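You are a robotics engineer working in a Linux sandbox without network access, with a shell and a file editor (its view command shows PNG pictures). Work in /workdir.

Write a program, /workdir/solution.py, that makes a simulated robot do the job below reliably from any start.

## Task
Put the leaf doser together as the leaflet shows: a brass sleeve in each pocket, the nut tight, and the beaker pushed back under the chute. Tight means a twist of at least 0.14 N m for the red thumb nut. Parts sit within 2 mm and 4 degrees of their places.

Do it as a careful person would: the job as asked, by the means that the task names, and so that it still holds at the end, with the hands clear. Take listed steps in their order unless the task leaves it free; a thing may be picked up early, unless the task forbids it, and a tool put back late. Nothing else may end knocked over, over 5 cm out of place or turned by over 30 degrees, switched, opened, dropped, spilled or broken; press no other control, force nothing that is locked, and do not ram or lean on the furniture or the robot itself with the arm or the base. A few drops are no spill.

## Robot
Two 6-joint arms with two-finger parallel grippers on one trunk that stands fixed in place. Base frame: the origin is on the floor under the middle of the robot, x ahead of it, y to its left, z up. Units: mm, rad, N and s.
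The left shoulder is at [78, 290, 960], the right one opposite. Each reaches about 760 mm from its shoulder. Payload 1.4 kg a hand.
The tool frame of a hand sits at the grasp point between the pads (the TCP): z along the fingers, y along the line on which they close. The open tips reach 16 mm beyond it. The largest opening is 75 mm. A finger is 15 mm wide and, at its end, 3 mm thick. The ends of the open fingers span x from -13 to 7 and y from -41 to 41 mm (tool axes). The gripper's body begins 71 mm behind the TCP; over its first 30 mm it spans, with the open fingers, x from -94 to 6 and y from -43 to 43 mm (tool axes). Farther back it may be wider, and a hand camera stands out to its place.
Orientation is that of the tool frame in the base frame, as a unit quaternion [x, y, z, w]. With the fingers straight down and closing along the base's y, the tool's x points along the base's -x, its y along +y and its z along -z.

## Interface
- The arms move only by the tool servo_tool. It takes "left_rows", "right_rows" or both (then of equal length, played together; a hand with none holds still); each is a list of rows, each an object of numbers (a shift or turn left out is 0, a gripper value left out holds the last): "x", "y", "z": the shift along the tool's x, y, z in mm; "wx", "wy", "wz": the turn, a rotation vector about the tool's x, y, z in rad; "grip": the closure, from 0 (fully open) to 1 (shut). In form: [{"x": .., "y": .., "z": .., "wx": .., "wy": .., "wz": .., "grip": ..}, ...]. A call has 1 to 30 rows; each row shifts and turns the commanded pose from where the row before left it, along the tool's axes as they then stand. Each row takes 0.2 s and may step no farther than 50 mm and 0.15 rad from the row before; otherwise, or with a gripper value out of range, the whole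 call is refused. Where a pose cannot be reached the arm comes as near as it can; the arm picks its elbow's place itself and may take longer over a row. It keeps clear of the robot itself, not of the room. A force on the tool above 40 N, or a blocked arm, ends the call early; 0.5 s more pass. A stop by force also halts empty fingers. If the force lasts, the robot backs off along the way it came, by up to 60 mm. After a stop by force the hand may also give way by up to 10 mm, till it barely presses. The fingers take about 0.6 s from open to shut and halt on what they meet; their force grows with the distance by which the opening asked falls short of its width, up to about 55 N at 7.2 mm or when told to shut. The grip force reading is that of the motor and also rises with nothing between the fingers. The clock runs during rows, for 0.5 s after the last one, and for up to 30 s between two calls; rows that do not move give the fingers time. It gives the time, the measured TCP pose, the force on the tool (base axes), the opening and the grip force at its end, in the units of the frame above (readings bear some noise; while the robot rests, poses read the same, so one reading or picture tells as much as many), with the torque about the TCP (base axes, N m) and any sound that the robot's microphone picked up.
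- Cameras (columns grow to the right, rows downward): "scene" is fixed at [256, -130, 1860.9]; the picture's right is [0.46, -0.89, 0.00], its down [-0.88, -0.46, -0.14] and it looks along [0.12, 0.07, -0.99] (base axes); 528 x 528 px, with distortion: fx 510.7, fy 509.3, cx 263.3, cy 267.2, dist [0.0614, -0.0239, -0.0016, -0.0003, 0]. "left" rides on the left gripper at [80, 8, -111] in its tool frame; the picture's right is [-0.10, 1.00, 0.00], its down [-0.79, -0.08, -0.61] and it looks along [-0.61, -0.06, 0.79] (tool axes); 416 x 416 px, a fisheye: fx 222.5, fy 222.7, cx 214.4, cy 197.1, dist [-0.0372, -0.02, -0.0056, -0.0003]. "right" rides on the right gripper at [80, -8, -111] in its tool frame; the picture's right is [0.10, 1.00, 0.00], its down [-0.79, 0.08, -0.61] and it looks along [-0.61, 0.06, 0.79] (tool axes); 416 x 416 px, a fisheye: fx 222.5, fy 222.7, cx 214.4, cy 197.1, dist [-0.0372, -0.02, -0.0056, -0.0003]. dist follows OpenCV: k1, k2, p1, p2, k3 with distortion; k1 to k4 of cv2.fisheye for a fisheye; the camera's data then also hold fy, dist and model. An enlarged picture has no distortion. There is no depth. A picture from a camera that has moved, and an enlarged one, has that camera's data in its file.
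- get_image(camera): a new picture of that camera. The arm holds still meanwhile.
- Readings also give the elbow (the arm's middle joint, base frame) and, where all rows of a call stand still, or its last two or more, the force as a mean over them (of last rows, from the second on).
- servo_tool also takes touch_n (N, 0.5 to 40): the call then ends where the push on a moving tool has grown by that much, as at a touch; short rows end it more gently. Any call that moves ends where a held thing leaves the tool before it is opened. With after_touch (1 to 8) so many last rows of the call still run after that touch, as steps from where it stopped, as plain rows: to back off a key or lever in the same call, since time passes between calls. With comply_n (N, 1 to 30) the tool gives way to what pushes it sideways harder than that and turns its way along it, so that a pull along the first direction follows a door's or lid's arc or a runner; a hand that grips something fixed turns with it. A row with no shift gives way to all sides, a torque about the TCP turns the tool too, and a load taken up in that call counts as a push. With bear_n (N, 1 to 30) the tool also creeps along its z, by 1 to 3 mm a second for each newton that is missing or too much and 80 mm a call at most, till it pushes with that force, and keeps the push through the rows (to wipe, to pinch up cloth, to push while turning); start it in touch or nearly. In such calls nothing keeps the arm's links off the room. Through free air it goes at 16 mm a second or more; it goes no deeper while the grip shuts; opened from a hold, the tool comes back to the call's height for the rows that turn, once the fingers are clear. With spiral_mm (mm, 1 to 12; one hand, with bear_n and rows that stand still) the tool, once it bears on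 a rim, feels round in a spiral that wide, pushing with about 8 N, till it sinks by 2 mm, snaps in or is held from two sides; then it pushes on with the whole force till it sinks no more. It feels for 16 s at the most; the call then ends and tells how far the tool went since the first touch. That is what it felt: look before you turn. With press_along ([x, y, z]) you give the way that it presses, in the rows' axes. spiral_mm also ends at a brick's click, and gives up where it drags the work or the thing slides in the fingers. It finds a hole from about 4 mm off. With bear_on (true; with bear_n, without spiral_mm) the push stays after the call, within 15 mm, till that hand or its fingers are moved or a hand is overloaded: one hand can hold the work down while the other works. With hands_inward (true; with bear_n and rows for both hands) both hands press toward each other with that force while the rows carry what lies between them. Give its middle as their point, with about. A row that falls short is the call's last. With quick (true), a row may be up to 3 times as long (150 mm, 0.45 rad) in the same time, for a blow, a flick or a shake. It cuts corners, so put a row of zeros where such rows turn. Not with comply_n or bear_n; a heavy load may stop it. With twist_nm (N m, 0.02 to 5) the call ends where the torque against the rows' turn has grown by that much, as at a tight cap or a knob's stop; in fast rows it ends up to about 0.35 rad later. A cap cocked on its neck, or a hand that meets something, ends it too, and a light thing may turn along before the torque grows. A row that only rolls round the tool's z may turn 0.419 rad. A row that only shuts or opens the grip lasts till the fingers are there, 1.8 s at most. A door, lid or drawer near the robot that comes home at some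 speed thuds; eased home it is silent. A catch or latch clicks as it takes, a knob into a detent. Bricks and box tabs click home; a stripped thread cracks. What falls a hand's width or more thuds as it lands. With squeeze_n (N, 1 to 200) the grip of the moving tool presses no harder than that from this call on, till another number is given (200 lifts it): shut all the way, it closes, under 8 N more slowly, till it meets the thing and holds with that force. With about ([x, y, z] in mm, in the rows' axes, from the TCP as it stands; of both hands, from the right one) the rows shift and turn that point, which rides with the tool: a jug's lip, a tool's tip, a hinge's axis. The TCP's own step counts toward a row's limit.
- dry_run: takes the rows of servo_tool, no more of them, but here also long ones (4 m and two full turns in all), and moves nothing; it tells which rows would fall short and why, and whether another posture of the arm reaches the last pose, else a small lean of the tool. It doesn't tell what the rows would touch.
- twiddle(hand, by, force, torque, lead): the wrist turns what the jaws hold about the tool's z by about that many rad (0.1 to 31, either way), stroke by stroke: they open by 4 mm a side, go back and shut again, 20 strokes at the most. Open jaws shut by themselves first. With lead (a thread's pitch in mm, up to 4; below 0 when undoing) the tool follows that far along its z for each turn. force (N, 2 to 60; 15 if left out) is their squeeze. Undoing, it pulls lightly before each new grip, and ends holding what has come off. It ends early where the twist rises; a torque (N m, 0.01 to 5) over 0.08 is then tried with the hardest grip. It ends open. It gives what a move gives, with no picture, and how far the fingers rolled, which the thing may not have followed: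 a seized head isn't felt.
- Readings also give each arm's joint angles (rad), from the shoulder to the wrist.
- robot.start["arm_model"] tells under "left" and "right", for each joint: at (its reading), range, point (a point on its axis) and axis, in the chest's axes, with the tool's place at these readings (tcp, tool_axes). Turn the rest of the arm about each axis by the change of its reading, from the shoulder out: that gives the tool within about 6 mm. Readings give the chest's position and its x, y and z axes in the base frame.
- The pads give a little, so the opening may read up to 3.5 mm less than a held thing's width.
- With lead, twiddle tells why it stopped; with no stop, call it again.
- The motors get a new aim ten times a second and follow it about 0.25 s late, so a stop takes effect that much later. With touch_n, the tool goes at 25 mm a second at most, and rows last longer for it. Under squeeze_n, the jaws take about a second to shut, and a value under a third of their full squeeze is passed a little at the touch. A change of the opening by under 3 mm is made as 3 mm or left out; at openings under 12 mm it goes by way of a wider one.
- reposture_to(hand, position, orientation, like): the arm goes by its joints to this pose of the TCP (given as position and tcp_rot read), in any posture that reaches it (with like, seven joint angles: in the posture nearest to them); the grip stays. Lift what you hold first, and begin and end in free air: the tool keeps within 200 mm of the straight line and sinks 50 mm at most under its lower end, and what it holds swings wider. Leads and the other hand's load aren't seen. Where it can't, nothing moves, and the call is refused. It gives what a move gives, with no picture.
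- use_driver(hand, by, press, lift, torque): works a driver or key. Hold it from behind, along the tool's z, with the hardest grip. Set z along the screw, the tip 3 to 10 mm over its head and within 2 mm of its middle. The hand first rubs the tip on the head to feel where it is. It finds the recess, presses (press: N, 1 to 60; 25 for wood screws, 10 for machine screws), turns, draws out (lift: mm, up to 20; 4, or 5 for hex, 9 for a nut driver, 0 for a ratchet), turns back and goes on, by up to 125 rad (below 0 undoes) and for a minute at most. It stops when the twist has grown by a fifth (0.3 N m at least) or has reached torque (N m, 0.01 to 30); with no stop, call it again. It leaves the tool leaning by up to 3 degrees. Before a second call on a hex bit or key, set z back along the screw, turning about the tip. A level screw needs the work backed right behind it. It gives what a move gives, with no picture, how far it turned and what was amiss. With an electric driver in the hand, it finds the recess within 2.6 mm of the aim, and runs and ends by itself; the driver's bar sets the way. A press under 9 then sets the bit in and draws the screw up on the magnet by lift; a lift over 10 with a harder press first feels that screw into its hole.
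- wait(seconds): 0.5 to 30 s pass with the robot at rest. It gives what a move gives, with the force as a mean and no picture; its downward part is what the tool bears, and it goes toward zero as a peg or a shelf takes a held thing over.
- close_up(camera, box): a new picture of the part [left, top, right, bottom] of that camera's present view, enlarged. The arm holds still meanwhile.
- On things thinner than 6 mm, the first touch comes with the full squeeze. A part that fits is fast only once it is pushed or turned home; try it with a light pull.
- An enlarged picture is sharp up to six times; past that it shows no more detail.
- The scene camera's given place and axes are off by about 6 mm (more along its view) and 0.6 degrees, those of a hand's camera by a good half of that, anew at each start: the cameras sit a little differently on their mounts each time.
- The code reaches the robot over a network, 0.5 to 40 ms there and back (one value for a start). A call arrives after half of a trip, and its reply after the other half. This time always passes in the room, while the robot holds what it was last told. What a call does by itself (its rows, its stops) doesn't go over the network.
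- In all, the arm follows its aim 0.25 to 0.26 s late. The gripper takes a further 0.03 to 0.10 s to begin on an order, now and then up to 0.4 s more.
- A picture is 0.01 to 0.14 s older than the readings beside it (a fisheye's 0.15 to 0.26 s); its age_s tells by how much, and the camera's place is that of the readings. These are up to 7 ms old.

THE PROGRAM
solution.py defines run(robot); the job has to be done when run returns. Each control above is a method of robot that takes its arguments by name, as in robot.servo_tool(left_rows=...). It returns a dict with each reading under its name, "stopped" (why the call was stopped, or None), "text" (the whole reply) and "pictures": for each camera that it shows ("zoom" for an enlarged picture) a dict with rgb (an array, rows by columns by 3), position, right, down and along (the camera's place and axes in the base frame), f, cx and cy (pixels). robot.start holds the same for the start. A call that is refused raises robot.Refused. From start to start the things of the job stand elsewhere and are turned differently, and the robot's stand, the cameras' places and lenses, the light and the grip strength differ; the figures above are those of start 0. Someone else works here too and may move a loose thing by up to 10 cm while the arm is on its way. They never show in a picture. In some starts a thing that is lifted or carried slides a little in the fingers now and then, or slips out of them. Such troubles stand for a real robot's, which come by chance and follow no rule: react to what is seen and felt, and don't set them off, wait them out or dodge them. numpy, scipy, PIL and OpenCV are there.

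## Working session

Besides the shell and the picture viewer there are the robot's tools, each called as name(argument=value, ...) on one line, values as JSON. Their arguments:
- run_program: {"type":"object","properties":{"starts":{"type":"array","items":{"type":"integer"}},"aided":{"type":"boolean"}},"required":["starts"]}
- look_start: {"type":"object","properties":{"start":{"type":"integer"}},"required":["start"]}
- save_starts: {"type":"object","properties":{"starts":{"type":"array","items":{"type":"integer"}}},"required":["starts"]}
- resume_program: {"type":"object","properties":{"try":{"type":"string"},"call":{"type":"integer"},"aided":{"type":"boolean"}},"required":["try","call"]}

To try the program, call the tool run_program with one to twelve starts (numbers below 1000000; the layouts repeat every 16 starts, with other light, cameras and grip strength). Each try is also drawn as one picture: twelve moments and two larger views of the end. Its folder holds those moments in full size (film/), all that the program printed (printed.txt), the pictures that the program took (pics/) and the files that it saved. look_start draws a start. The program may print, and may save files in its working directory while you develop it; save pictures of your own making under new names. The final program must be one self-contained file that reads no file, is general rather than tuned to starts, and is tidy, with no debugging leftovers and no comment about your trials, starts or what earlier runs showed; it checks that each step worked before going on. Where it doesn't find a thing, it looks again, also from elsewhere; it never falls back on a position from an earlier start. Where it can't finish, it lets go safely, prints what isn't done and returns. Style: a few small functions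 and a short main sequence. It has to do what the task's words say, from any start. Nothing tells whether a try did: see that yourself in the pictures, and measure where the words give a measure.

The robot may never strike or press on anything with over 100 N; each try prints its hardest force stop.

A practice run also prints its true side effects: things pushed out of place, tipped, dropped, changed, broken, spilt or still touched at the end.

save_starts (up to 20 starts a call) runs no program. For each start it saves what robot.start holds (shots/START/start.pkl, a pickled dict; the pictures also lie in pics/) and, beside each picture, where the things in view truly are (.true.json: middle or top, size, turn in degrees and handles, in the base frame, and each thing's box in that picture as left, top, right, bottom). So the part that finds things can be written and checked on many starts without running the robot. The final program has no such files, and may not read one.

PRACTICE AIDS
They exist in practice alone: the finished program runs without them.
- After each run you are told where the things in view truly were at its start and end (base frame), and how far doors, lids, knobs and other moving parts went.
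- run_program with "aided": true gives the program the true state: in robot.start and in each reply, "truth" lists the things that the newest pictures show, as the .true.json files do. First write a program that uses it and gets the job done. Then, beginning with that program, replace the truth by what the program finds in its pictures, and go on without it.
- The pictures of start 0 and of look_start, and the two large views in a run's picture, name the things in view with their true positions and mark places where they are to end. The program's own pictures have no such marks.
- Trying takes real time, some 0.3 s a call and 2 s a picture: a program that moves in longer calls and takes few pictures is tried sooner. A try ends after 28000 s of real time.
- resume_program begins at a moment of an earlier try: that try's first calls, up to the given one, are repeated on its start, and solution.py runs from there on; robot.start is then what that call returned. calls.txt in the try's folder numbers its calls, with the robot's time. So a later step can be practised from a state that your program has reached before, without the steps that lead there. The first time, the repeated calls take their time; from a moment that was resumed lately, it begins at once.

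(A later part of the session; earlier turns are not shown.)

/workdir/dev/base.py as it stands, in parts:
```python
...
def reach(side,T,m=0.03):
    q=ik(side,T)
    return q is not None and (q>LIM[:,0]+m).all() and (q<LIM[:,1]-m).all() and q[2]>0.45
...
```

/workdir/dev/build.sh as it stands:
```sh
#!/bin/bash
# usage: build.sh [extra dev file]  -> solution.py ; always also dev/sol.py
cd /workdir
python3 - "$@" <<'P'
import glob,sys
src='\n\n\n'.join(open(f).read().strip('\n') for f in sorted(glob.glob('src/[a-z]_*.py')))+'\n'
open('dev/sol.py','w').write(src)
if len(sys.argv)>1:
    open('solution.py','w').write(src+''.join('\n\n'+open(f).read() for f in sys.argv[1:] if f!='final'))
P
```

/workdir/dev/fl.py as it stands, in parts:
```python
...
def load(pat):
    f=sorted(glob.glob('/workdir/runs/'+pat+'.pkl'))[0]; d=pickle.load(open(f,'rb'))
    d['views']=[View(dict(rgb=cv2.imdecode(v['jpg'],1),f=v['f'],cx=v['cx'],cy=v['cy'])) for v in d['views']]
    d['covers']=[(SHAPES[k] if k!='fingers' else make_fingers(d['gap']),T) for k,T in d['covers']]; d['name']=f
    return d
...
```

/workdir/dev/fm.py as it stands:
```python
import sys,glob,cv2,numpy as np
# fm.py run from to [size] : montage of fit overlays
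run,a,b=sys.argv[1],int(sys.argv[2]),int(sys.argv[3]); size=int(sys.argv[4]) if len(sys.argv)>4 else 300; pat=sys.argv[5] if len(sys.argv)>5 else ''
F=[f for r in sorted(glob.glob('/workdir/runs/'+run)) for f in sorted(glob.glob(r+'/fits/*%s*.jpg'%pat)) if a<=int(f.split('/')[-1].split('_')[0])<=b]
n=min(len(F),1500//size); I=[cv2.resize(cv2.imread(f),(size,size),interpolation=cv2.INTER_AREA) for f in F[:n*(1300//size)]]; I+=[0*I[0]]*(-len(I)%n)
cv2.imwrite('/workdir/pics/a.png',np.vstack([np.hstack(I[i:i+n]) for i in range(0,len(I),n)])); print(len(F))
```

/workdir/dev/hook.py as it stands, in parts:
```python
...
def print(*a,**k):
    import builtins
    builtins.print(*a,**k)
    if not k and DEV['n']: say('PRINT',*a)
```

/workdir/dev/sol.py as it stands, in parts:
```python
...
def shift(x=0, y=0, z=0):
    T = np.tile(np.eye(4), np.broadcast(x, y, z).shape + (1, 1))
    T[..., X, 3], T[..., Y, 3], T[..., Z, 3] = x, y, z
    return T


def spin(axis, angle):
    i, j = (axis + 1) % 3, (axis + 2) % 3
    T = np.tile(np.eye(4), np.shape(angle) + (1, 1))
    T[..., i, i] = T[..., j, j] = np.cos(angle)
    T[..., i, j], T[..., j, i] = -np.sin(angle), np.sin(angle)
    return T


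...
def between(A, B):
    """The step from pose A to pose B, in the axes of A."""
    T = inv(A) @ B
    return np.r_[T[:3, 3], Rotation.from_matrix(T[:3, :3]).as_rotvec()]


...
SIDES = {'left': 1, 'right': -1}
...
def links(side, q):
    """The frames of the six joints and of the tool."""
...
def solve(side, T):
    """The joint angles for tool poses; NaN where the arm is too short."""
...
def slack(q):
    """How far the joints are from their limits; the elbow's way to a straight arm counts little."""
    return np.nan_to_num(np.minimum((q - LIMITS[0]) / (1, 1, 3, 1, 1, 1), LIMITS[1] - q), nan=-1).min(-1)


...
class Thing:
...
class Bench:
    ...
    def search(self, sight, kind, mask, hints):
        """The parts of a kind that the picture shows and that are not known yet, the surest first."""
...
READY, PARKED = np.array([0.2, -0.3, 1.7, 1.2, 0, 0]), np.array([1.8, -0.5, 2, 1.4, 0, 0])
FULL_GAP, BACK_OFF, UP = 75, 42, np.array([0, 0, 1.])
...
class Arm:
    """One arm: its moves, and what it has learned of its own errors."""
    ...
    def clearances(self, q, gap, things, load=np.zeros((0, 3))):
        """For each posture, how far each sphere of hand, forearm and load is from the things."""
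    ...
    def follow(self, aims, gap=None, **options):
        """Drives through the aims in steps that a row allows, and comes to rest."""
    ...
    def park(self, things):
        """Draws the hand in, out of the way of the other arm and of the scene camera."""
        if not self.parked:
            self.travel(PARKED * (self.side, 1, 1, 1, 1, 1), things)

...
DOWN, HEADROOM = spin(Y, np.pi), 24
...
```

View /workdir/runs/025_start1/film.png

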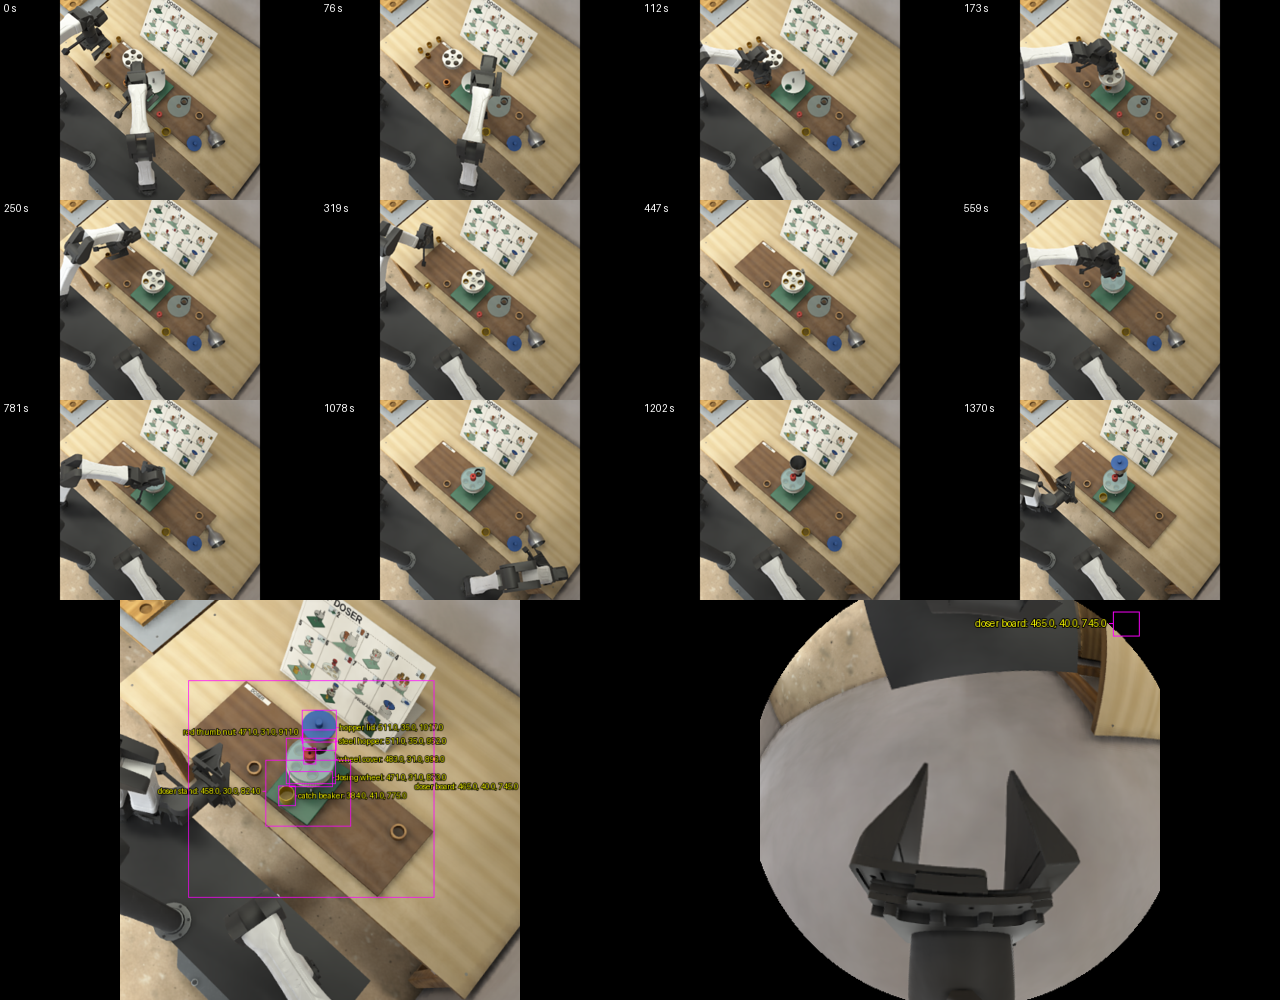

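```bash
cd /workdir; awk '$1>=476' runs/025_start1/log.txt | cut -c1-220; python3 - <<'P'
import pickle,numpy as np
np.set_printoptions(precision=2,suppress=True,linewidth=200)
L=pickle.load(open('/workdir/runs/025_start1/log.pkl','rb'))
for n,name,kw,r in L:
    if n>=484: print(n,name,[ (k,len(v)) for k,v in kw.items() if 'rows' in k],r['left_position'],r['left_joint angles'],r['left_contact_force'],r['text'][:200].replace('\n',' ') if 'short' in r['text'] else '')
P
```

```text
476   fit r held beaker 0.59 [-0.1 -0.1 -0.  -0.1 -0.  -0. ] sd [3.6 1.2 2.5 1.7 4.6 1.7] -> [0.4 0.1 0.1 0.3 0.2 1.7]
476   fit r stand 0.32 [ 1.3 -0.3 -0.4 -0.   0.3 -0. ] sd [2.9 4.1 4.  0.8 0.6 0.7] -> [0.3 0.3 0.1 0.1 0.1 0.2]
476 HIGH [-4.9  1.2 19.3]
477   app [-0.1 -0.5 -0.8] q [-0.5  1.5  0.5  0.2  0.7 -2.1] F [0.8, 0.9, 0.7]
478   fit r held beaker 0.63 [-0.2 -0.1  0.  -0.1  0.  -0. ] sd [3.6 1.2 2.5 1.7 4.6 1.7] -> [0.4 0.1 0.1 0.3 0.3 1.7]
478   fit r stand 0.44 [ 0.6  0.5  0.8  0.  -0.1  0. ] sd [0.7 0.9 0.8 0.2 0.2 0.3] -> [0.5 0.3 0.2 0.1 0.1 0.2]
478 HOVER [-0.8 -1.1 13.6]
479   app [ 0.4 -1.1  0.4] q [-2.3 -2.9  3.5 -2.   1.2 -3.1] F [0.8, 0.9, 1.0]
480   fit r held beaker 0.58 [-0.3  0.1  0.1  0.1 -0.   0. ] sd [3.6 1.2 2.5 1.7 4.6 1.7] -> [0.3 0.1 0.1 0.2 0.2 1.7]
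480   fit r stand 0.42 [ 0.3 -1.4 -0.2 -0.1  0.1 -0.1] sd [0.7 0.9 0.9 0.2 0.2 0.2] -> [0.5 0.3 0.2 0.1 0.1 0.2]
480 PROBE [-0.2  0.1 -0.4]
483   fit r stand 0.61 [ 0.1 -0.2  0.6  0.2  0.  -0.3] sd [1.1 1.4 1.4 0.3 0.2 0.3] -> [0.4 0.2 0.2 0.1 0.1 0.1]
483   fit r beaker 0.65 [ 1.6  0.9 -1.1  0.1  0.9 -0. ] sd [2.1 2.1 5.  1.7 1.7 1.7] -> [0.5 0.2 0.2 0.4 0.4 1.7]
483 END [ 1.6  0.8 -1.1  0.1  0.9 -0. ]
483 ===== push 13 204
483 push 0 20 0.37854586077369823
488   fit l stand 0.47 [ 2.  -3.1  2.3 -0.8 -0.1  0.1] sd [2.6 4.5 3.7 0.8 0.5 0.5] -> [1.  0.5 0.3 0.2 0.2 0.3]
489   app [-9.6  0.5 20.3] q [ -31.  -102.6   -8.6  168.2   29.6  -52.8] F [1.2, 1.1, -0.7]
490 pushed [-72.2   0.7  20.3] [0.6, -0.7, -1.5]
492   fit l stand 0.36 [ 0.3 -1.5  0.6 -0.2  0.  -0.1] sd [1.3 1.5 1.2 0.3 0.2 0.3] -> [0.8 0.4 0.1 0.1 0.1 0.2]
492   fit l beaker 0.30 [-0.4  3.4  3.   0.2  0.1 -0. ] sd [2.2 2.1 5.  1.7 1.7 1.7] -> [1.9 0.3 0.6 0.6 1.6 1.7]
492 END [-0.4  3.3  3.   0.2  0.  -0. ]
494   fit l stand 0.15 [-0.  -3.7 -0.8 -0.6 -0.2  0.1] sd [1.6 2.5 2.2 0.6 0.3 0.3] -> [0.5 0.8 1.  0.3 0.2 0.3]
494   fit l beaker 0.10 [ 5.7 -4.9 14.6 -0.7 -0.1 -0.1] sd [2.6 3.2 5.4 1.8 1.7 1.7] -> [1.7 1.4 2.9 1.5 1.2 1.7]
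497   fit l stand 0.17 [ 2.1 -6.8  6.7 -1.1  0.1  0.6] sd [4.6 2.9 3.2 0.5 0.8 0.5] -> [0.4 0.7 1.2 0.2 0.3 0.3]
497   fit l beaker 0.12 [-2.2 -4.4  6.  -0.7  0.7  0.1] sd [4.9 3.5 5.9 1.8 1.9 1.8] -> [0.3 1.9 3.4 1.6 0.7 1.8]
499   fit l stand 0.11 [-0.2 -1.7  2.2 -0.1  0.1  0.2] sd [5.  3.1 3.2 0.5 0.8 0.5] -> [0.4 1.1 1.8 0.3 0.3 0.2]
499   fit l beaker 0.18 [ 2.4 -5.4  7.2 -0.8 -0.   0.1] sd [5.2 3.7 5.9 1.8 1.9 1.8] -> [0.4 2.1 3.8 1.7 1.  1.8]
499 push 0 21 0.39413201457668856
501   fit l stand 0.23 [ 3.  -7.4  7.8 -1.1 -0.   0.6] sd [5.1 3.2 3.3 0.5 0.9 0.5] -> [0.4 0.8 1.5 0.2 0.3 0.3]
503   app [70.7 65.3 86.6] q [ 314.3 -341.1  -25.6  255.4 -268.5  203.3] F [-2.2, 0.9, 0.2]
504 pushed [ 86.7  69.4 106.5] [-2.2, 2.9, 5.2]
506   fit l stand 0.12 [ 3.4 -0.6  2.5 -0.1 -0.4  0.1] sd [6.5 4.7 5.4 0.6 0.9 0.6] -> [1.2 0.9 1.1 0.3 0.2 0.5]
506   fit l beaker 0.00 [ 0.  0.  0.  0. -0. -0.] sd [6.7 4.9 7.  1.8 1.9 1.8] -> [6.7 4.9 7.  1.8 1.9 1.8]
508   fit l stand 0.37 [  0.3 -12.6  -1.2  -1.4   0.   -0.5] sd [5.4 6.3 4.6 0.9 0.8 0.6] -> [0.7 0.4 1.6 0.2 0.2 0.3]
508   fit l beaker 0.11 [-2.3  2.2 -9.4 -0.4 -1.1 -0.1] sd [2.2 2.1 5.2 1.7 1.7 1.7] -> [1.5 1.  3.5 1.1 1.4 1.7]
510   fit l stand 0.35 [-3.7  2.4 -2.8  0.4  0.4 -0. ] sd [3.6 2.5 2.5 0.3 0.5 0.4] -> [0.3 0.9 1.2 0.2 0.2 0.4]
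510   fit l beaker 0.09 [-4.3  0.1  0.9 -0.3  0.5  0. ] sd [2.1 2.2 5.1 1.7 1.7 1.8] -> [0.4 1.6 2.5 1.5 1.  1.8]
512   fit l stand 0.22 [-0.4 12.5 -8.7  1.6  0.6  1. ] sd [2.9 4.9 5.4 0.8 0.5 0.5] -> [0.7 0.5 0.4 0.2 0.1 0.2]
512   fit l beaker 0.08 [ 4.7 -6.7 16.9 -1.3 -0.7  0. ] sd [3.5 5.1 7.2 1.9 1.8 1.8] -> [2.8 3.4 1.8 1.8 1.7 1.8]
484 servo_tool [('right_rows', 30)] [21.4, 442.6, 1028.4] [-1.836, -0.506, 0.0, 1.99, 1.408, 1.56, -0.031] [1.3, -0.5, -0.5] 
485 servo_tool [('right_rows', 9)] [21.4, 442.6, 1028.4] [-1.836, -0.506, 0.0, 1.99, 1.408, 1.56, -0.031] [0.0, 0.7, -0.2] 
486 servo_tool [('left_rows', 30)] [327.2, 32.5, 963.7] [1.054, 0.049, 0.0, 2.028, 0.485, 2.384, 0.761] [-0.6, 4.8, -0.4] 
487 servo_tool [('left_rows', 8)] [327.3, 37.9, 794.9] [1.051, 0.44, 0.0, 2.447, -0.431, 2.398, 0.766] [0.4, 0.2, 0.8] Traceback (most recent call last):
  File "<stdin>", line 5, in <module>
KeyError: 'left_position'
```

```bash
cd /workdir; cat runs/025_start1/printed.txt | head -30; ls runs/025_start1/film; python3 dev/fm.py 025_start1 404 512 320
```

```text
the hopper is not seated; trying again
Traceback (most recent call last):
  File "solution.py", line 1561, in run
    elif kind=='push': push_beaker(cell.arms,cell.bench)
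                       ~~~~~~~~~~~^^^^^^^^^^^^^^^^^^^^^^
  File "solution.py", line 1406, in push_beaker
    raise Trouble('the beaker does not reach its stop')
<run_path>.Trouble: the beaker does not reach its stop
00_0s.png
01_76s.png
02_112s.png
03_173s.png
04_250s.png
05_319s.png
06_447s.png
07_559s.png
08_781s.png
09_1078s.png
10_1202s.png
11_1370s.png
71
```

```bash
cd /workdir; python3 - <<'P'
import pickle,numpy as np
np.set_printoptions(precision=2,suppress=True,linewidth=200)
L=pickle.load(open('/workdir/runs/025_start1/log.pkl','rb'))
for n,name,kw,r in L:
    if n>=486 and name=='servo_tool': print(n,name,[ (k,len(v)) for k,v in kw.items() if 'rows' in k],r['left_position'],r['left_joint angles'],r['left_contact_force'],r['text'][:500].replace('\n',' ') if n in(489,490,491,493) else '')
P
```

```text
486 servo_tool [('left_rows', 30)] [327.2, 32.5, 963.7] [1.054, 0.049, 0.0, 2.028, 0.485, 2.384, 0.761] [-0.6, 4.8, -0.4] 
487 servo_tool [('left_rows', 8)] [327.3, 37.9, 794.9] [1.051, 0.44, 0.0, 2.447, -0.431, 2.398, 0.766] [0.4, 0.2, 0.8] 
489 servo_tool [('left_rows', 15)] [324.1, 40.3, 792.9] [1.056, 0.438, 0.0, 2.447, -0.407, 2.4, 0.78] [1.2, 1.1, -0.7] time_s: 1313.9 left_position: [324.1, 40.3, 792.9] left_tcp_rot: [-0.011, 0.875, -0.005, 0.483] left_contact_force: [1.2, 1.1, -0.7] left_torque: [-0.01, 0.03, -0.01] left_finger_gap: 16.0 left_gripper_force: 0.0 left_joint angles: [1.056, 0.438, 0.0, 2.447, -0.407, 2.4, 0.78] left_elbow: [124.9, 184.9, 1199.1] left hand out of reach, approached as far as the arm can: row 6 (row 6: the arm would meet the robot's body; short by 6.0 mm and 0.035 rad) right_position: [25.8, -448.7, 1025.9] right_tc
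490 servo_tool [('left_rows', 13)] [324.1, 40.3, 793.0] [1.056, 0.438, 0.0, 2.447, -0.407, 2.4, 0.78] [0.6, -0.7, -1.5] time_s: 1314.7 left_position: [324.1, 40.3, 793.0] left_tcp_rot: [-0.011, 0.875, -0.005, 0.483] left_contact_force: [0.6, -0.7, -1.5] left_torque: [-0.04, -0.01, -0.01] left_finger_gap: 16.0 left_gripper_force: 0.1 left_joint angles: [1.056, 0.438, 0.0, 2.447, -0.407, 2.4, 0.78] left_elbow: [124.9, 184.9, 1199.1] left hand out of reach, approached as far as the arm can: row 1 (row 1: the arm would meet the robot's body; short by 21.0 mm and 0.035 rad) right_position: [25.8, -448.7, 1025.8] right
491 servo_tool [('left_rows', 14)] [324.1, 40.3, 793.0] [1.056, 0.438, 0.0, 2.447, -0.407, 2.4, 0.78] [0.4, 0.3, -1.1] time_s: 1315.5 left_position: [324.1, 40.3, 793.0] left_tcp_rot: [-0.011, 0.875, -0.005, 0.483] left_contact_force: [0.4, 0.3, -1.1] left_torque: [-0.04, 0.01, -0.07] left_finger_gap: 16.0 left_gripper_force: 0.0 left_joint angles: [1.056, 0.438, 0.0, 2.447, -0.407, 2.4, 0.78] left_elbow: [124.9, 184.9, 1199.1] left hand out of reach, approached as far as the arm can: row 1 (row 1: the arm would meet the robot's body; short by 30.0 mm and 0.017 rad) right_position: [25.8, -448.7, 1025.8] right_t
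493 servo_tool [('left_rows', 20)] [419.2, -27.5, 872.0] [1.051, 0.775, 0.0, 1.548, 0.36, 2.477, -0.714] [-1.5, 4.0, -0.2] time_s: 1321.5 left_position: [419.2, -27.5, 872.0] left_tcp_rot: [0.613, 0.633, 0.386, 0.273] left_contact_force: [-1.5, 4.0, -0.2] left_mean force: [-1.85, 2.75, 1.26] left_torque: [-0.03, -0.02, 0.0] left_finger_gap: 75.0 left_gripper_force: 0.1 left_joint angles: [1.051, 0.775, 0.0, 1.548, 0.36, 2.477, -0.714] left_elbow: [161.7, 122.1, 1148.9] right_position: [25.8, -448.6, 1025.7] right_tcp_rot: [0.778, 0.615, -0.103, 0.075] right_contact_force: [1.0, -0.6, 0.6] right_mean force: [0.58, -0
495 servo_tool [('left_rows', 30)] [493.3, 169.1, 953.8] [0.012, 0.993, 0.0, 0.702, 1.529, 0.798, 0.305] [-8.2, -1.5, -1.8] 
496 servo_tool [('left_rows', 3)] [493.4, 169.2, 944.7] [0.012, 1.018, 0.0, 0.698, 1.529, 0.796, 0.307] [-2.0, 0.6, 0.5] 
498 servo_tool [('left_rows', 12)] [501.7, 169.5, 972.7] [0.01, 0.974, 0.0, 0.649, 1.525, 0.796, 0.309] [8.1, -0.1, 0.7] 
500 servo_tool [('left_rows', 27)] [501.6, 170.2, 974.0] [0.009, 0.972, 0.0, 0.648, 1.527, 0.794, 0.311] [0.2, -0.5, 0.3] 
502 servo_tool [('left_rows', 30)] [502.3, 168.3, 979.2] [0.012, 0.974, 0.0, 0.623, 1.539, 0.792, 0.311] [0.7, 0.1, -0.1] 
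503 servo_tool [('left_rows', 27)] [451.8, 106.1, 862.0] [0.616, 0.311, 0.0, 2.381, -0.565, 2.08, 0.347] [-2.2, 0.9, 0.2] 
504 servo_tool [('left_rows', 19)] [486.0, 111.3, 881.8] [0.559, 0.333, 0.0, 2.26, -0.501, 2.061, 0.328] [-2.2, 2.9, 5.2] 
505 servo_tool [('left_rows', 16)] [501.9, 175.7, 990.6] [0.363, 0.044, 0.0, 2.107, -0.089, 1.876, 0.236] [2.2, -0.3, -0.3] 
507 servo_tool [('left_rows', 24)] [367.1, 96.3, 949.6] [0.883, 0.367, 0.0, 1.648, 1.009, 2.1, -0.696] [-0.8, 0.9, 0.7] 
509 servo_tool [('left_rows', 28)] [437.9, 217.0, 1033.8] [0.227, 0.508, 0.0, 0.946, 1.531, 1.447, -0.604] [2.1, -1.3, 1.9] 
511 servo_tool [('left_rows', 27)] [320.3, 190.2, 911.3] [0.997, 0.278, 0.0, 3.053, -1.522, 2.534, -1.124] [-1.1, -1.1, 3.1] 
```

View /workdir/pics/a.png

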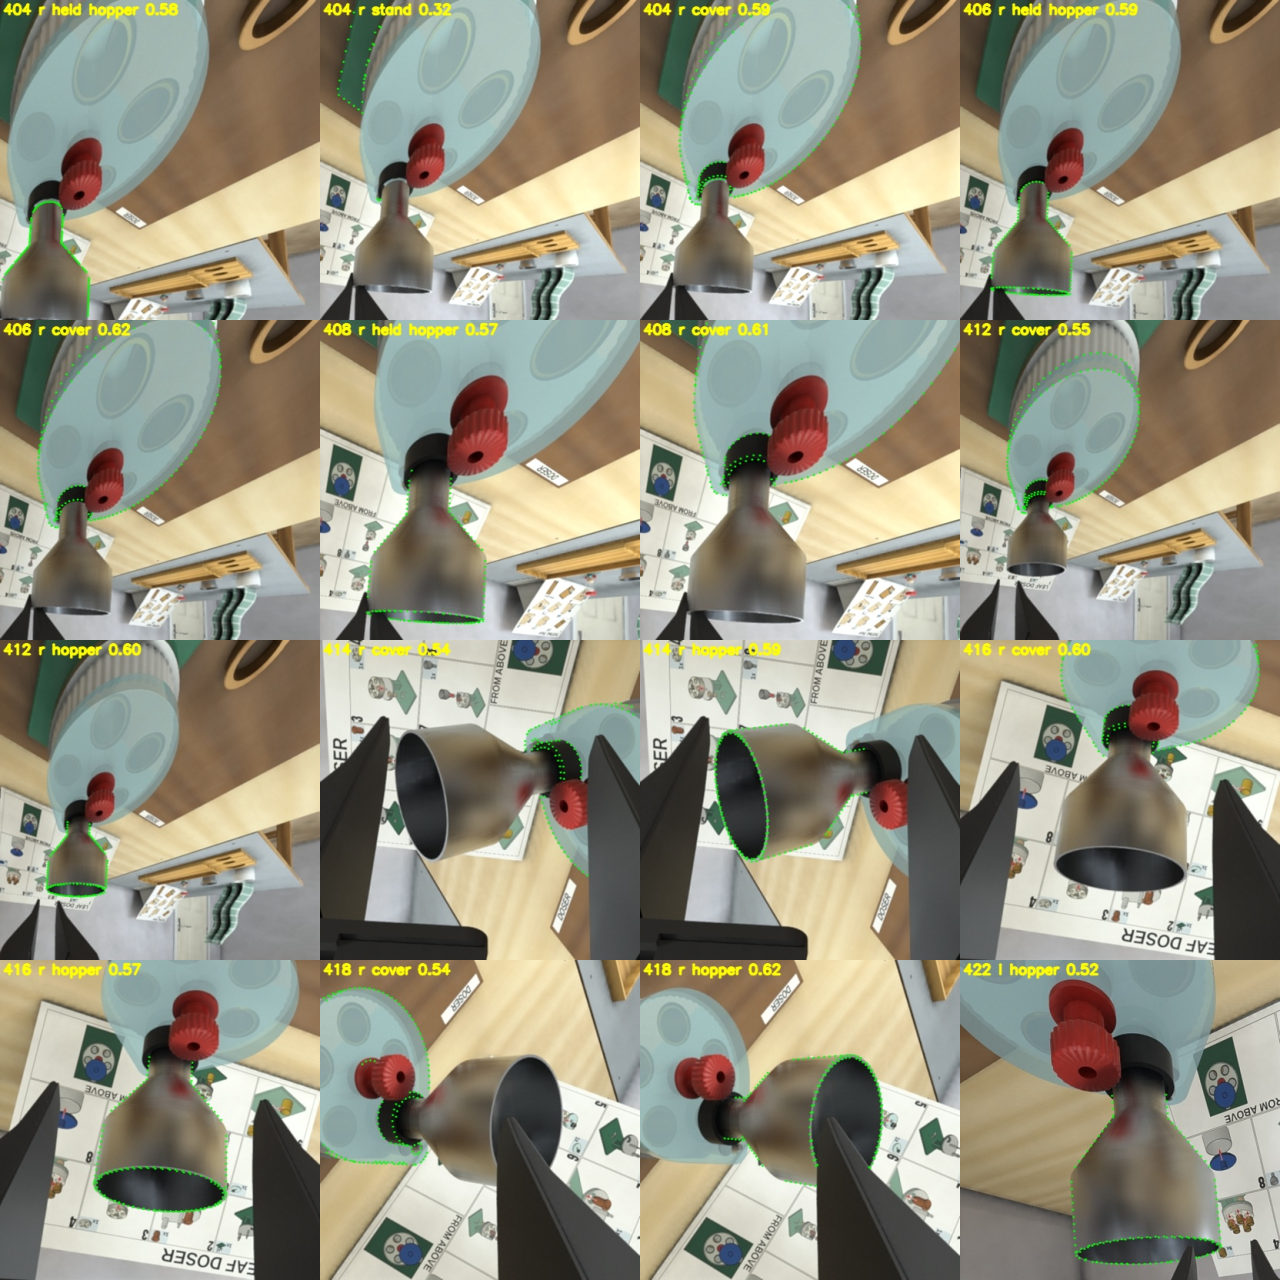

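```bash
cd /workdir; grep -v ' fit ' runs/025_start9/log.txt | grep -v ' app ' | cut -c1-200 | grep -v -E 'HIGH|HOVER' ; python3 - <<'P'
import pickle,glob,re
for f in sorted(glob.glob('/workdir/runs/02[3-5]*/log.pkl')):
    L=pickle.load(open(f,'rb'))
    for n,name,kw,r in L:
        m=re.search(r'\n([^\n]*out of reach[^\n]*)',r.get('text',''))
        if m: print(f.split('/')[-2],n,m.group(1)[:200])
P
```

```text
 20 update 41s None -> lid [ 431. -395.  754.] tilt 0 az -52 0.53; wheel [604. 145. 761.] tilt 0 az -144 0.71; cover [ 536. -223.  755.] tilt 0 az 159 0.50; nut [ 414. -177.  756.] tilt 0 az -41 0.59;
 37 ===== chute 0 58
 39 update 3s chute [344. 143. 745.] tilt 91 az -179 -> chute [412.  94. 759.] tilt 0 az 144 0.49 missing []
 39 plan right pitch 40 gap 58.0 stage False 1s
 43 PRINT chute: the chute is not where it was; trying again
 48 update 3s chute [412.  94. 759.] tilt 0 az 144 -> chute [344. 144. 743.] tilt 87 az 180 0.50 missing []
 48 plan right pitch 20 gap 58.0 stage False 1s
 58 PRINT chute: the chute is not in the fingers; trying again
 65 update 3s chute [331. 141. 749.] tilt 0 az 0 -> chute [343. 139. 744.] tilt 89 az -180 0.46 missing []
 65 plan left pitch 90 gap 59.0 stage False 1s
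 73 taken 38.2 [-2.2  0.1  1.6  0.  -0.7  0.6]
 73 PRINT chute: the chute cannot be put there as it is held; trying again
 78 SET [ 3.7  1.1 -0.1]
 84 update 3s chute [381. 388. 745.] tilt 86 az 105 -> chute [387. 386. 744.] tilt 84 az 104 0.51 missing []
 84 plan left pitch 50 gap 58.0 stage False 0s
 92 taken 34.6 [-1.  -0.1  2.  -1.6  0.4  2.2]
101 PROBE [ 0.1 -1.5 25.4]
102 DOWN [ 1.  -1.6 13.4] [-1.1, 0.7, 2.9]
105 END [-0.2 -0.3  0.  -0.2 -0.5 -0. ]
105 ===== wheel 1 88
108 update 7s wheel [604. 145. 761.] tilt 0 az -144 -> wheel [606. 143. 761.] tilt 0 az 121 0.72 missing []
108 plan left pitch 54 gap 46 stage False 0s
115 taken 22.7 [ 0.4  0.1  1.  -0.2 -0.5  0.1]
124 PROBE [-0.1  0.8 33.4]
125 DOWN [ 0.1 -0.1 -0.6] [-1.1, 0.0, 1.4]
128 END [ 0.5  0.6  0.2 -0.  -0.  -0.3]
128 ===== sleeve 2 99
131 update 3s sleeve [404. 304. 755.] tilt 0 az -177 -> sleeve [402. 303. 755.] tilt 2 az -46 0.55 missing []
131 plan left pitch 40 gap 51.8 stage False 2s
139 taken 28.3 [ 1.1  0.1 -0.4 -0.  -0.4  0.1]
148 PROBE [ 0.5 -0.3 22.6]
149 DOWN [ 1.  -0.4 15. ] [0.5, -0.7, 1.2]
152 END [-0.1  1.   0.5  0.1 -0.4 -0. ]
152 ===== sleeve 3 110
155 update 2s sleeve [445. 154. 755.] tilt 0 az -167 -> sleeve [445. 150. 755.] tilt 0 az -172 0.59 missing []
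155 plan left pitch 50 gap 51.8 stage False 2s
163 taken 29.0 [ 3.   0.  -0.9  0.3 -0.6 -0.3]
172 PROBE [ 0.3 -1.  20.9]
175 END [-0.7  0.2 -0.4 -0.   0.4  0. ]
175 ===== sleeve 4 119
178 update 1s sleeve [473. 330. 745.] tilt 0 az -129 -> sleeve [475. 330. 743.] tilt 0 az -166 0.57 missing []
178 plan left pitch 50 gap 51.8 stage False 1s
187 taken 29.0 [ 2.1  0.2 -0.   0.3 -0.1 -0.2]
196 PROBE [ 0.  -0.5 23.2]
197 DOWN [ 1.7 -2.1 20.3] [-0.7, 0.5, 2.5]
200 END [ 0.3  0.1  0.   0.1 -1.  -0. ]
200 ===== sleeve 5 127
203 update 2s sleeve [564. 269. 755.] tilt 0 az -171 -> sleeve [561. 270. 754.] tilt 0 az -177 0.64 missing []
203 plan left pitch 50 gap 51.8 stage False 1s
212 taken 29.0 [ 1.8  0.2  0.5  0.3 -0.2 -0.2]
221 PROBE [ 0.4 -1.3 22.3]
222 DOWN [ 1.4 -2.2 19.3] [-2.9, 2.6, 3.4]
225 END [ 0.1  0.6  0.1  0.2 -1.1  0. ]
225 ===== sleeve 6 135
228 update 2s sleeve [529. 348. 745.] tilt 89 az 94 -> sleeve [530. 350. 742.] tilt 89 az 92 0.69 missing []
228 plan left pitch 70 gap 51.8 stage False 1s
237 taken 28.3 [-0.5  0.1  1.8  0.1  0.   0.2]
246 PRINT sleeve: the sleeve is not in the fingers; trying again
251 SET [5.9 2.2 0.4]
257 update 2s sleeve [382. 358. 745.] tilt 0 az 0 -> sleeve [387. 354. 743.] tilt 0 az -60 0.55 missing []
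257 plan left pitch 50 gap 51.8 stage False 1s
264 taken 28.3 [ 2.5  0.2 -0.5  0.  -0.3  0.2]
272 PROBE [ 0.4 -0.3 20.8]
275 END [-0.5 -0.3 -0.5 -0.1  0.3  0. ]
275 ===== cover 7 152
279 update 14s cover [ 536. -223.  755.] tilt 0 az 159 -> cover [ 529. -227.  749.] tilt 1 az 15 0.68 missing []
279 plan right pitch 42 gap 62 stage False 0s
287 PRINT cover: the cover is not in the fingers; trying again
291 update 8s cover [ 532. -229.  754.] tilt 0 az 0 -> cover [ 540. -218.  753.] tilt 1 az 10 0.69 missing []
291 plan right pitch 48 gap 62 stage False 0s
299 taken 38.9 [ 7.7  0.4 -4.9  0.3 -1.6 -0.5]
307 PROBE [-1.3  0.   0.4]
310 END [-1.2 -0.1  0.5 -0.1 -0.2 -0.2]
310 ===== nut 8 183
312 update 2s nut [ 414. -177.  756.] tilt 0 az -41 -> nut [ 410. -182.  754.] tilt 0 az 37 0.57 missing []
312 plan right pitch 40 gap 52.4 stage False 1s
320 PRINT nut: the nut is not in the fingers; trying again
324 update 1s nut [ 360. -193.  746.] tilt 0 az 0 ->  missing ['nut']
339 update 4s None -> nut [ 415. -178.  756.] tilt 0 az 29 0.59 missing []
341 update 3s nut [ 415. -178.  756.] tilt 0 az 29 -> nut [ 408. -179.  755.] tilt 0 az -2 0.59 missing []
341 plan right pitch 40 gap 52.4 stage False 1s
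349 PRINT nut: the nut is not in the fingers; trying again
353 update 0s nut [ 361. -192.  746.] tilt 0 az 0 ->  missing ['nut']
367 update 5s None -> nut [ 417. -182.  756.] tilt 0 az -71 0.59 missing []
369 update 3s nut [ 417. -182.  756.] tilt 0 az -71 -> nut [ 411. -180.  756.] tilt 0 az 11 0.60 missing []
369 plan right pitch 40 gap 52.4 stage False 1s
377 PRINT nut: the nut is not in the fingers; trying again
381 update 3s nut [ 360. -196.  746.] tilt 0 az 0 -> nut [ 412. -184.  757.] tilt 0 az -40 0.61 missing []
381 plan right pitch 40 gap 52.4 stage False 1s
389 PRINT nut: the nut is not in the fingers; trying again
393 update 2s nut [ 365. -200.  746.] tilt 0 az 0 -> nut [ 413. -194.  757.] tilt 0 az 7 0.59 missing []
393 plan right pitch 40 gap 52.4 stage False 1s
401 PRINT nut: the nut is not in the fingers; trying again
405 update 2s nut [ 362. -211.  746.] tilt 0 az 0 -> nut [ 422. -220.  756.] tilt 91 az -32 0.50 missing []
405 plan right pitch 90 gap 52.0 stage nut [ 385. -512.  745.] tilt 90 az -135 11s
413 taken 31.7 [21.6 -0.2  9.8 -2.6  3.3 -1. ]
416 SET [  1.8 -14.5   4.1]
420 update 2s nut [ 385. -512.  745.] tilt 90 az -135 -> nut [ 382. -528.  747.] tilt 88 az -134 0.57 missing []
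420 plan right pitch 50 gap 52.4 stage False 1s
428 PRINT nut: the nut is not in the fingers; trying again
432 update 2s nut [ 351. -530.  746.] tilt 0 az 0 -> nut [ 371. -508.  746.] tilt 89 az -157 0.43 missing []
432 plan right pitch 40 gap 52.4 stage False 1s
441 PRINT nut: the nut is not in the fingers; trying again
445 update 2s nut [ 332. -506.  746.] tilt 0 az 0 -> nut [ 374. -501.  745.] tilt 89 az -152 0.49 missing []
445 plan right pitch 50 gap 52.4 stage False 0s
453 PRINT nut: the nut is not in the fingers; trying again
457 update 2s nut [ 339. -501.  746.] tilt 0 az 0 -> nut [ 371. -477.  745.] tilt 89 az -162 0.51 missing []
457 plan right pitch 30 gap 52.4 stage False 1s
465 PRINT nut: the nut is not in the fingers; trying again
469 update 2s nut [ 327. -475.  746.] tilt 0 az 0 -> nut [ 369. -477.  746.] tilt 90 az -161 0.47 missing []
469 plan right pitch 30 gap 52.4 stage False 1s
477 PRINT nut: the nut is not in the fingers; trying again
481 update 2s nut [ 326. -478.  746.] tilt 0 az 0 -> nut [ 372. -474.  745.] tilt 89 az -163 0.52 missing []
481 plan right pitch 30 gap 52.4 stage False 0s
489 PRINT nut: the nut is not in the fingers; trying again
025_start1 489 left hand out of reach, approached as far as the arm can: row 6 (row 6: the arm would meet the robot's body; short by 6.0 mm and 0.035 rad)
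025_start1 490 left hand out of reach, approached as far as the arm can: row 1 (row 1: the arm would meet the robot's body; short by 21.0 mm and 0.035 rad)
025_start1 491 left hand out of reach, approached as far as the arm can: row 1 (row 1: the arm would meet the robot's body; short by 30.0 mm and 0.017 rad)
025_start1 496 left hand out of reach, approached as far as the arm can: row 1 (row 1: joint 4 at its end (1 is at the shoulder); short by 18.0 mm and 0.052 rad)
025_start1 498 left hand out of reach, approached as far as the arm can: row 2 (row 2: joint 4 at its end (1 is at the shoulder); short by 23.0 mm and 0.052 rad)
025_start1 500 left hand out of reach, approached as far as the arm can: row 1 (row 1: joint 4 at its end (1 is at the shoulder); short by 31.0 mm and 0.035 rad)
025_start1 502 left hand out of reach, approached as far as the arm can: row 1 (row 1: joint 4 at its end (1 is at the shoulder); short by 18.0 mm and 0.087 rad)
025_start1 509 left hand out of reach, approached as far as the arm can: row 14 (row 14: joint 4 at its end (1 is at the shoulder); short by 2.0 mm and 0.07 rad)
025_start1 511 left hand out of reach, approached as far as the arm can: row 23 (row 23: joint 3, 4 at its end (1 is at the shoulder); short by 16.0 mm and 0.052 rad)
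025_start9 53 right hand out of reach, approached as far as the arm can: row 8 (row 8: the arm would meet the robot's body; short by 15.0 mm and 0.052 rad)
025_start9 55 right hand out of reach, approached as far as the arm can: row 15 (row 15: the arm would meet the robot's body; short by 3.0 mm and 0.0 rad)
025_start9 62 right hand out of reach, approached as far as the arm can: row 11 (row 11: joint 4 at its end (1 is at the shoulder); short by 14.0 mm and 0.052 rad)
025_start9 66 right hand out of reach, approached as far as the arm can: row 1 (row 1: joint 4 at its end (1 is at the shoulder); short by 23.0 mm and 0.035 rad)
025_start9 75 right hand out of reach, approached as far as the arm can: row 1 (row 1: joint 4 at its end (1 is at the shoulder); short by 23.0 mm and 0.035 rad)
025_start9 81 right hand out of reach, approached as far as the arm can: row 1 (row 1: joint 4 at its end (1 is at the shoulder); short by 25.0 mm and 0.052 rad)
025_start9 82 right hand out of reach, approached as far as the arm can: row 1 (row 1: joint 4 at its end (1 is at the shoulder); short by 3.0 mm and 0.0 rad)
025_start9 85 right hand out of reach, approached as far as the arm can: row 1 (row 1: joint 4 at its end (1 is at the shoulder); short by 26.0 mm and 0.052 rad)
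025_start9 93 right hand out of reach, approached as far as the arm can: row 1 (row 1: joint 4 at its end (1 is at the shoulder); short by 29.0 mm and 0.052 rad)
025_start9 106 right hand out of reach, approached as far as the arm can: row 1 (row 1: joint 4 at its end (1 is at the shoulder); short by 30.0 mm and 0.052 rad)
025_start9 109 right hand out of reach, approached as far as the arm can: row 1 (row 1: joint 4 at its end (1 is at the shoulder); short by 29.0 mm and 0.052 rad)
025_start9 116 right hand out of reach, approached as far as the arm can: row 1 (row 1: joint 4 at its end (1 is at the shoulder); short by 31.0 mm and 0.07 rad)
025_start9 129 right hand out of reach, approached as far as the arm can: row 1 (row 1: joint 4 at its end (1 is at the shoulder); short by 19.0 mm and 0.035 rad)
025_start9 132 right hand out of reach, approached as far as the arm can: row 1 (row 1: joint 4 at its end (1 is at the shoulder); short by 25.0 mm and 0.052 rad)
025_start9 140 right hand out of reach, approached as far as the arm can: row 1 (row 1: joint 4 at its end (1 is at the shoulder); short by 21.0 mm and 0.035 rad)
025_start9 153 right hand out of reach, approached as far as the arm can: row 1 (row 1: joint 4 at its end (1 is at the shoulder); short by 28.0 mm and 0.07 rad)
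025_start9 156 right hand out of reach, approached as far as the arm can: row 1 (row 1: joint 4 at its end (1 is at the shoulder); short by 28.0 mm and 0.07 rad)
025_start9 164 right hand out of reach, approached as far as the arm can: row 1 (row 1: joint 4 at its end (1 is at the shoulder); short by 30.0 mm and 0.07 rad)
025_start9 176 right hand out of reach, approached as far as the arm can: row 1 (row 1: joint 4 at its end (1 is at the shoulder); short by 22.0 mm and 0.035 rad)
025_start9 179 right hand out of reach, approached as far as the arm can: row 1 (row 1: joint 4 at its end (1 is at the shoulder); short by 22.0 mm and 0.052 rad)
025_start9 188 right hand out of reach, approached as far as the arm can: row 1 (row 1: joint 4 at its end (1 is at the shoulder); short by 23.0 mm and 0.052 rad)
025_start9 201 right hand out of reach, approached as far as the arm can: row 1 (row 1: joint 4 at its end (1 is at the shoulder); short by 24.0 mm and 0.052 rad)
025_start9 204 right hand out of reach, approached as far as the arm can: row 1 (row 1: joint 4 at its end (1 is at the shoulder); short by 32.0 mm and 0.087 rad)
025_start9 213 right hand out of reach, approached as far as the arm can: row 1 (row 1: joint 4 at its end (1 is at the shoulder); short by 22.0 mm and 0.052 rad)
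025_start9 226 right hand out of reach, approached as far as the arm can: row 1 (row 1: joint 4 at its end (1 is at the shoulder); short by 24.0 mm and 0.052 rad)
025_start9 229 right hand out of reach, approached as far as the arm can: row 1 (row 1: joint 4 at its end (1 is at the shoulder); short by 25.0 mm and 0.052 rad)
025_start9 238 right hand out of reach, approached as far as the arm can: row 1 (row 1: joint 4 at its end (1 is at the shoulder); short by 25.0 mm and 0.07 rad)
025_start9 248 right hand out of reach, approached as far as the arm can: row 1 (row 1: joint 4 at its end (1 is at the shoulder); short by 23.0 mm and 0.07 rad)
025_start9 254 right hand out of reach, approached as far as the arm can: row 1 (row 1: joint 4 at its end (1 is at the shoulder); short by 25.0 mm and 0.07 rad)
```

```bash
cd /workdir; cat > dev/x_body.py <<'P'
def run(robot):
    import pickle
    arms=[]; arms+=[Arm(robot,n,arms) for n in SIDES]; rng=np.random.default_rng(int(robot.start['left_position'][0]*10)); out=[]
    for arm in arms: arm.follow([READY*(arm.side,1,1,1,1,1)],FULL_GAP); arm.park([])
    def rows_for(arm,qs):
        A=arm.aim; rows=[]
        for T in links(arm.side,qs)[-1]:
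            rows.append(dict(zip(('x','y','z','wx','wy','wz'),between(A,T).tolist()))); A=T
        return rows
    for arm in arms:
        arm.follow([READY*(arm.side,1,1,1,1,1)],FULL_GAP); n=0
        while n<170:
            T=shift(rng.uniform(150,400),rng.uniform(-250,600)*arm.side,rng.uniform(740,1000))@spin(Z,rng.uniform(-2.2,2.2))@spin(Y,-rng.uniform(-.3,1.7))@DOWN
            q=solve(arm.side,T)
            if not slack(q)>.03: continue
            if arm.clearances(q[None],60,[Thing('robot',np.eye(4))]).min()>rng.uniform(10,100): continue
            n+=1; q0=solve(arm.side,arm.aim); qs=q0+np.outer(1-np.linspace(1,0,31)[1:]**1.5,q-q0)
            try: r=robot.dry_run(**{arm.name+'_rows':rows_for(arm,qs)})
            except robot.Refused as e: print('refused',e); continue
            out.append((arm.side,qs,r['text']))
            if n<3: print({k:v for k,v in r.items() if k!='pictures'})
        arm.park([])
    pickle.dump(out,open('body.pkl','wb'))
P
dev/build.sh dev/x_body.py
```

```text
(no output)
```

run_program(starts=[1,9])

```text
start 1: the program ran to its end; ended at 44 s after 348 calls; force stops 0; side effects: none; picture: runs/026_start1/film.png
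truly, at the start (base frame, mm): copper chute middle [390.0, 175.0, 759.0], turned -90.0 degrees; dosing wheel middle [526.0, 259.0, 761.0], turned 164.0 degrees; brass dosing sleeve middle [311.0, 253.0, 744.0], turned -95.0 degrees; brass dosing sleeve middle [442.0, 446.0, 745.0], turned 89.0 degrees; brass dosing sleeve middle [569.0, 419.0, 745.0], turned -108.0 degrees; brass dosing sleeve middle [445.0, 382.0, 755.0], turned -27.0 degrees; brass dosing sleeve middle [504.0, 433.0, 745.0], turned 152.0 degrees; wheel cover middle [497.0, -132.0, 754.0], turned -98.0 degrees; steel hopper middle [478.0, -370.0, 765.0], turned 109.0 degrees; hopper lid middle [382.0, -326.0, 753.0], turned 100.0 degrees; catch beaker middle [330.0, -176.0, 757.0], turned 128.0 degrees; red thumb nut middle [375.0, -85.0, 756.0], turned -90.0 degrees; doser stand middle [455.0, 40.0, 824.0], turned -90.0 degrees; doser board middle [465.0, 40.0, 745.0], turned -90.0 degrees
truly, at the end (base frame, mm): copper chute middle [390.0, 175.0, 759.0], turned -90.0 degrees; dosing wheel middle [526.0, 259.0, 761.0], turned 164.0 degrees; brass dosing sleeve middle [311.0, 253.0, 744.0], turned -95.0 degrees; brass dosing sleeve middle [442.0, 446.0, 745.0], turned 89.0 degrees; brass dosing sleeve middle [569.0, 419.0, 745.0], turned -108.0 degrees; brass dosing sleeve middle [445.0, 382.0, 755.0], turned -27.0 degrees; brass dosing sleeve middle [504.0, 433.0, 745.0], turned 152.0 degrees; wheel cover middle [497.0, -132.0, 754.0], turned -98.0 degrees; steel hopper middle [478.0, -370.0, 765.0], turned 109.0 degrees; hopper lid middle [382.0, -326.0, 753.0], turned 100.0 degrees; catch beaker middle [330.0, -176.0, 757.0], turned 128.0 degrees; red thumb nut middle [375.0, -85.0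, 756.0], turned -90.0 degrees
{'stopped': None, 'text': 'every row is in reach', 'every row is in reach': ''}
{'stopped': None, 'text': 'every row is in reach', 'every row is in reach': ''}
{'stopped': None, 'text': 'every row is in reach', 'every row is in reach': ''}
{'stopped': None, 'text': "right hand would fall short: row 26, 27, 28, 29, 30 (row 26: the arm would meet the robot's body; short by 7.0 mm and 0.017 rad; no clear posture reaches the last pose from here; it does with the tool turned by [-0.052, 0.175, 0.192] rad about the base axes)", 'right hand would fall short': "row 26, 27, 28, 29, 30 (row 26: the arm would meet the robot's body; short by 7.0 mm and 0.017 rad; no clear posture reaches the last pose from here; it does with the tool turned by [-0.052, 0.175, 0.192] rad about the base axes)"}

start 9: the program ran to its end; ended at 37 s after 348 calls; force stops 0; side effects: none; picture: runs/026_start9/film.png
truly, at the start (base frame, mm): copper chute middle [356.0, 135.0, 744.0], turned -89.0 degrees; dosing wheel middle [616.0, 136.0, 761.0], turned 132.0 degrees; brass dosing sleeve middle [457.0, 146.0, 755.0], turned 141.0 degrees; brass dosing sleeve middle [577.0, 261.0, 755.0], turned -89.0 degrees; brass dosing sleeve middle [416.0, 296.0, 755.0], turned 164.0 degrees; brass dosing sleeve middle [542.0, 340.0, 744.0], turned 4.0 degrees; brass dosing sleeve middle [486.0, 322.0, 745.0], turned 63.0 degrees; wheel cover middle [547.0, -232.0, 754.0], turned -98.0 degrees; steel hopper middle [550.0, -383.0, 797.0], turned 14.0 degrees; hopper lid middle [441.0, -403.0, 754.0], turned -169.0 degrees; catch beaker middle [421.0, -260.0, 761.0], turned -90.0 degrees; red thumb nut middle [425.0, -185.0, 756.0], turned -90.0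 degrees
truly, at the end (base frame, mm): copper chute middle [356.0, 135.0, 744.0], turned -89.0 degrees; dosing wheel middle [616.0, 136.0, 761.0], turned 132.0 degrees; brass dosing sleeve middle [457.0, 146.0, 755.0], turned 141.0 degrees; brass dosing sleeve middle [577.0, 261.0, 755.0], turned -89.0 degrees; brass dosing sleeve middle [416.0, 296.0, 755.0], turned 164.0 degrees; brass dosing sleeve middle [542.0, 340.0, 744.0], turned 4.0 degrees; brass dosing sleeve middle [486.0, 322.0, 745.0], turned 63.0 degrees; wheel cover middle [547.0, -232.0, 754.0], turned -98.0 degrees; steel hopper middle [550.0, -383.0, 797.0], turned 14.0 degrees; hopper lid middle [441.0, -403.0, 754.0], turned -169.0 degrees; catch beaker middle [421.0, -260.0, 761.0], turned -90.0 degrees; red thumb nut middle [425.0, -185.0, 756.0], turned -90.0 degrees
{'stopped': None, 'text': 'every row is in reach', 'every row is in reach': ''}
{'stopped': None, 'text': 'every row is in reach', 'every row is in reach': ''}
{'stopped': None, 'text': 'every row is in reach', 'every row is in reach': ''}
{'stopped': None, 'text': 'every row is in reach', 'every row is in reach': ''}
```

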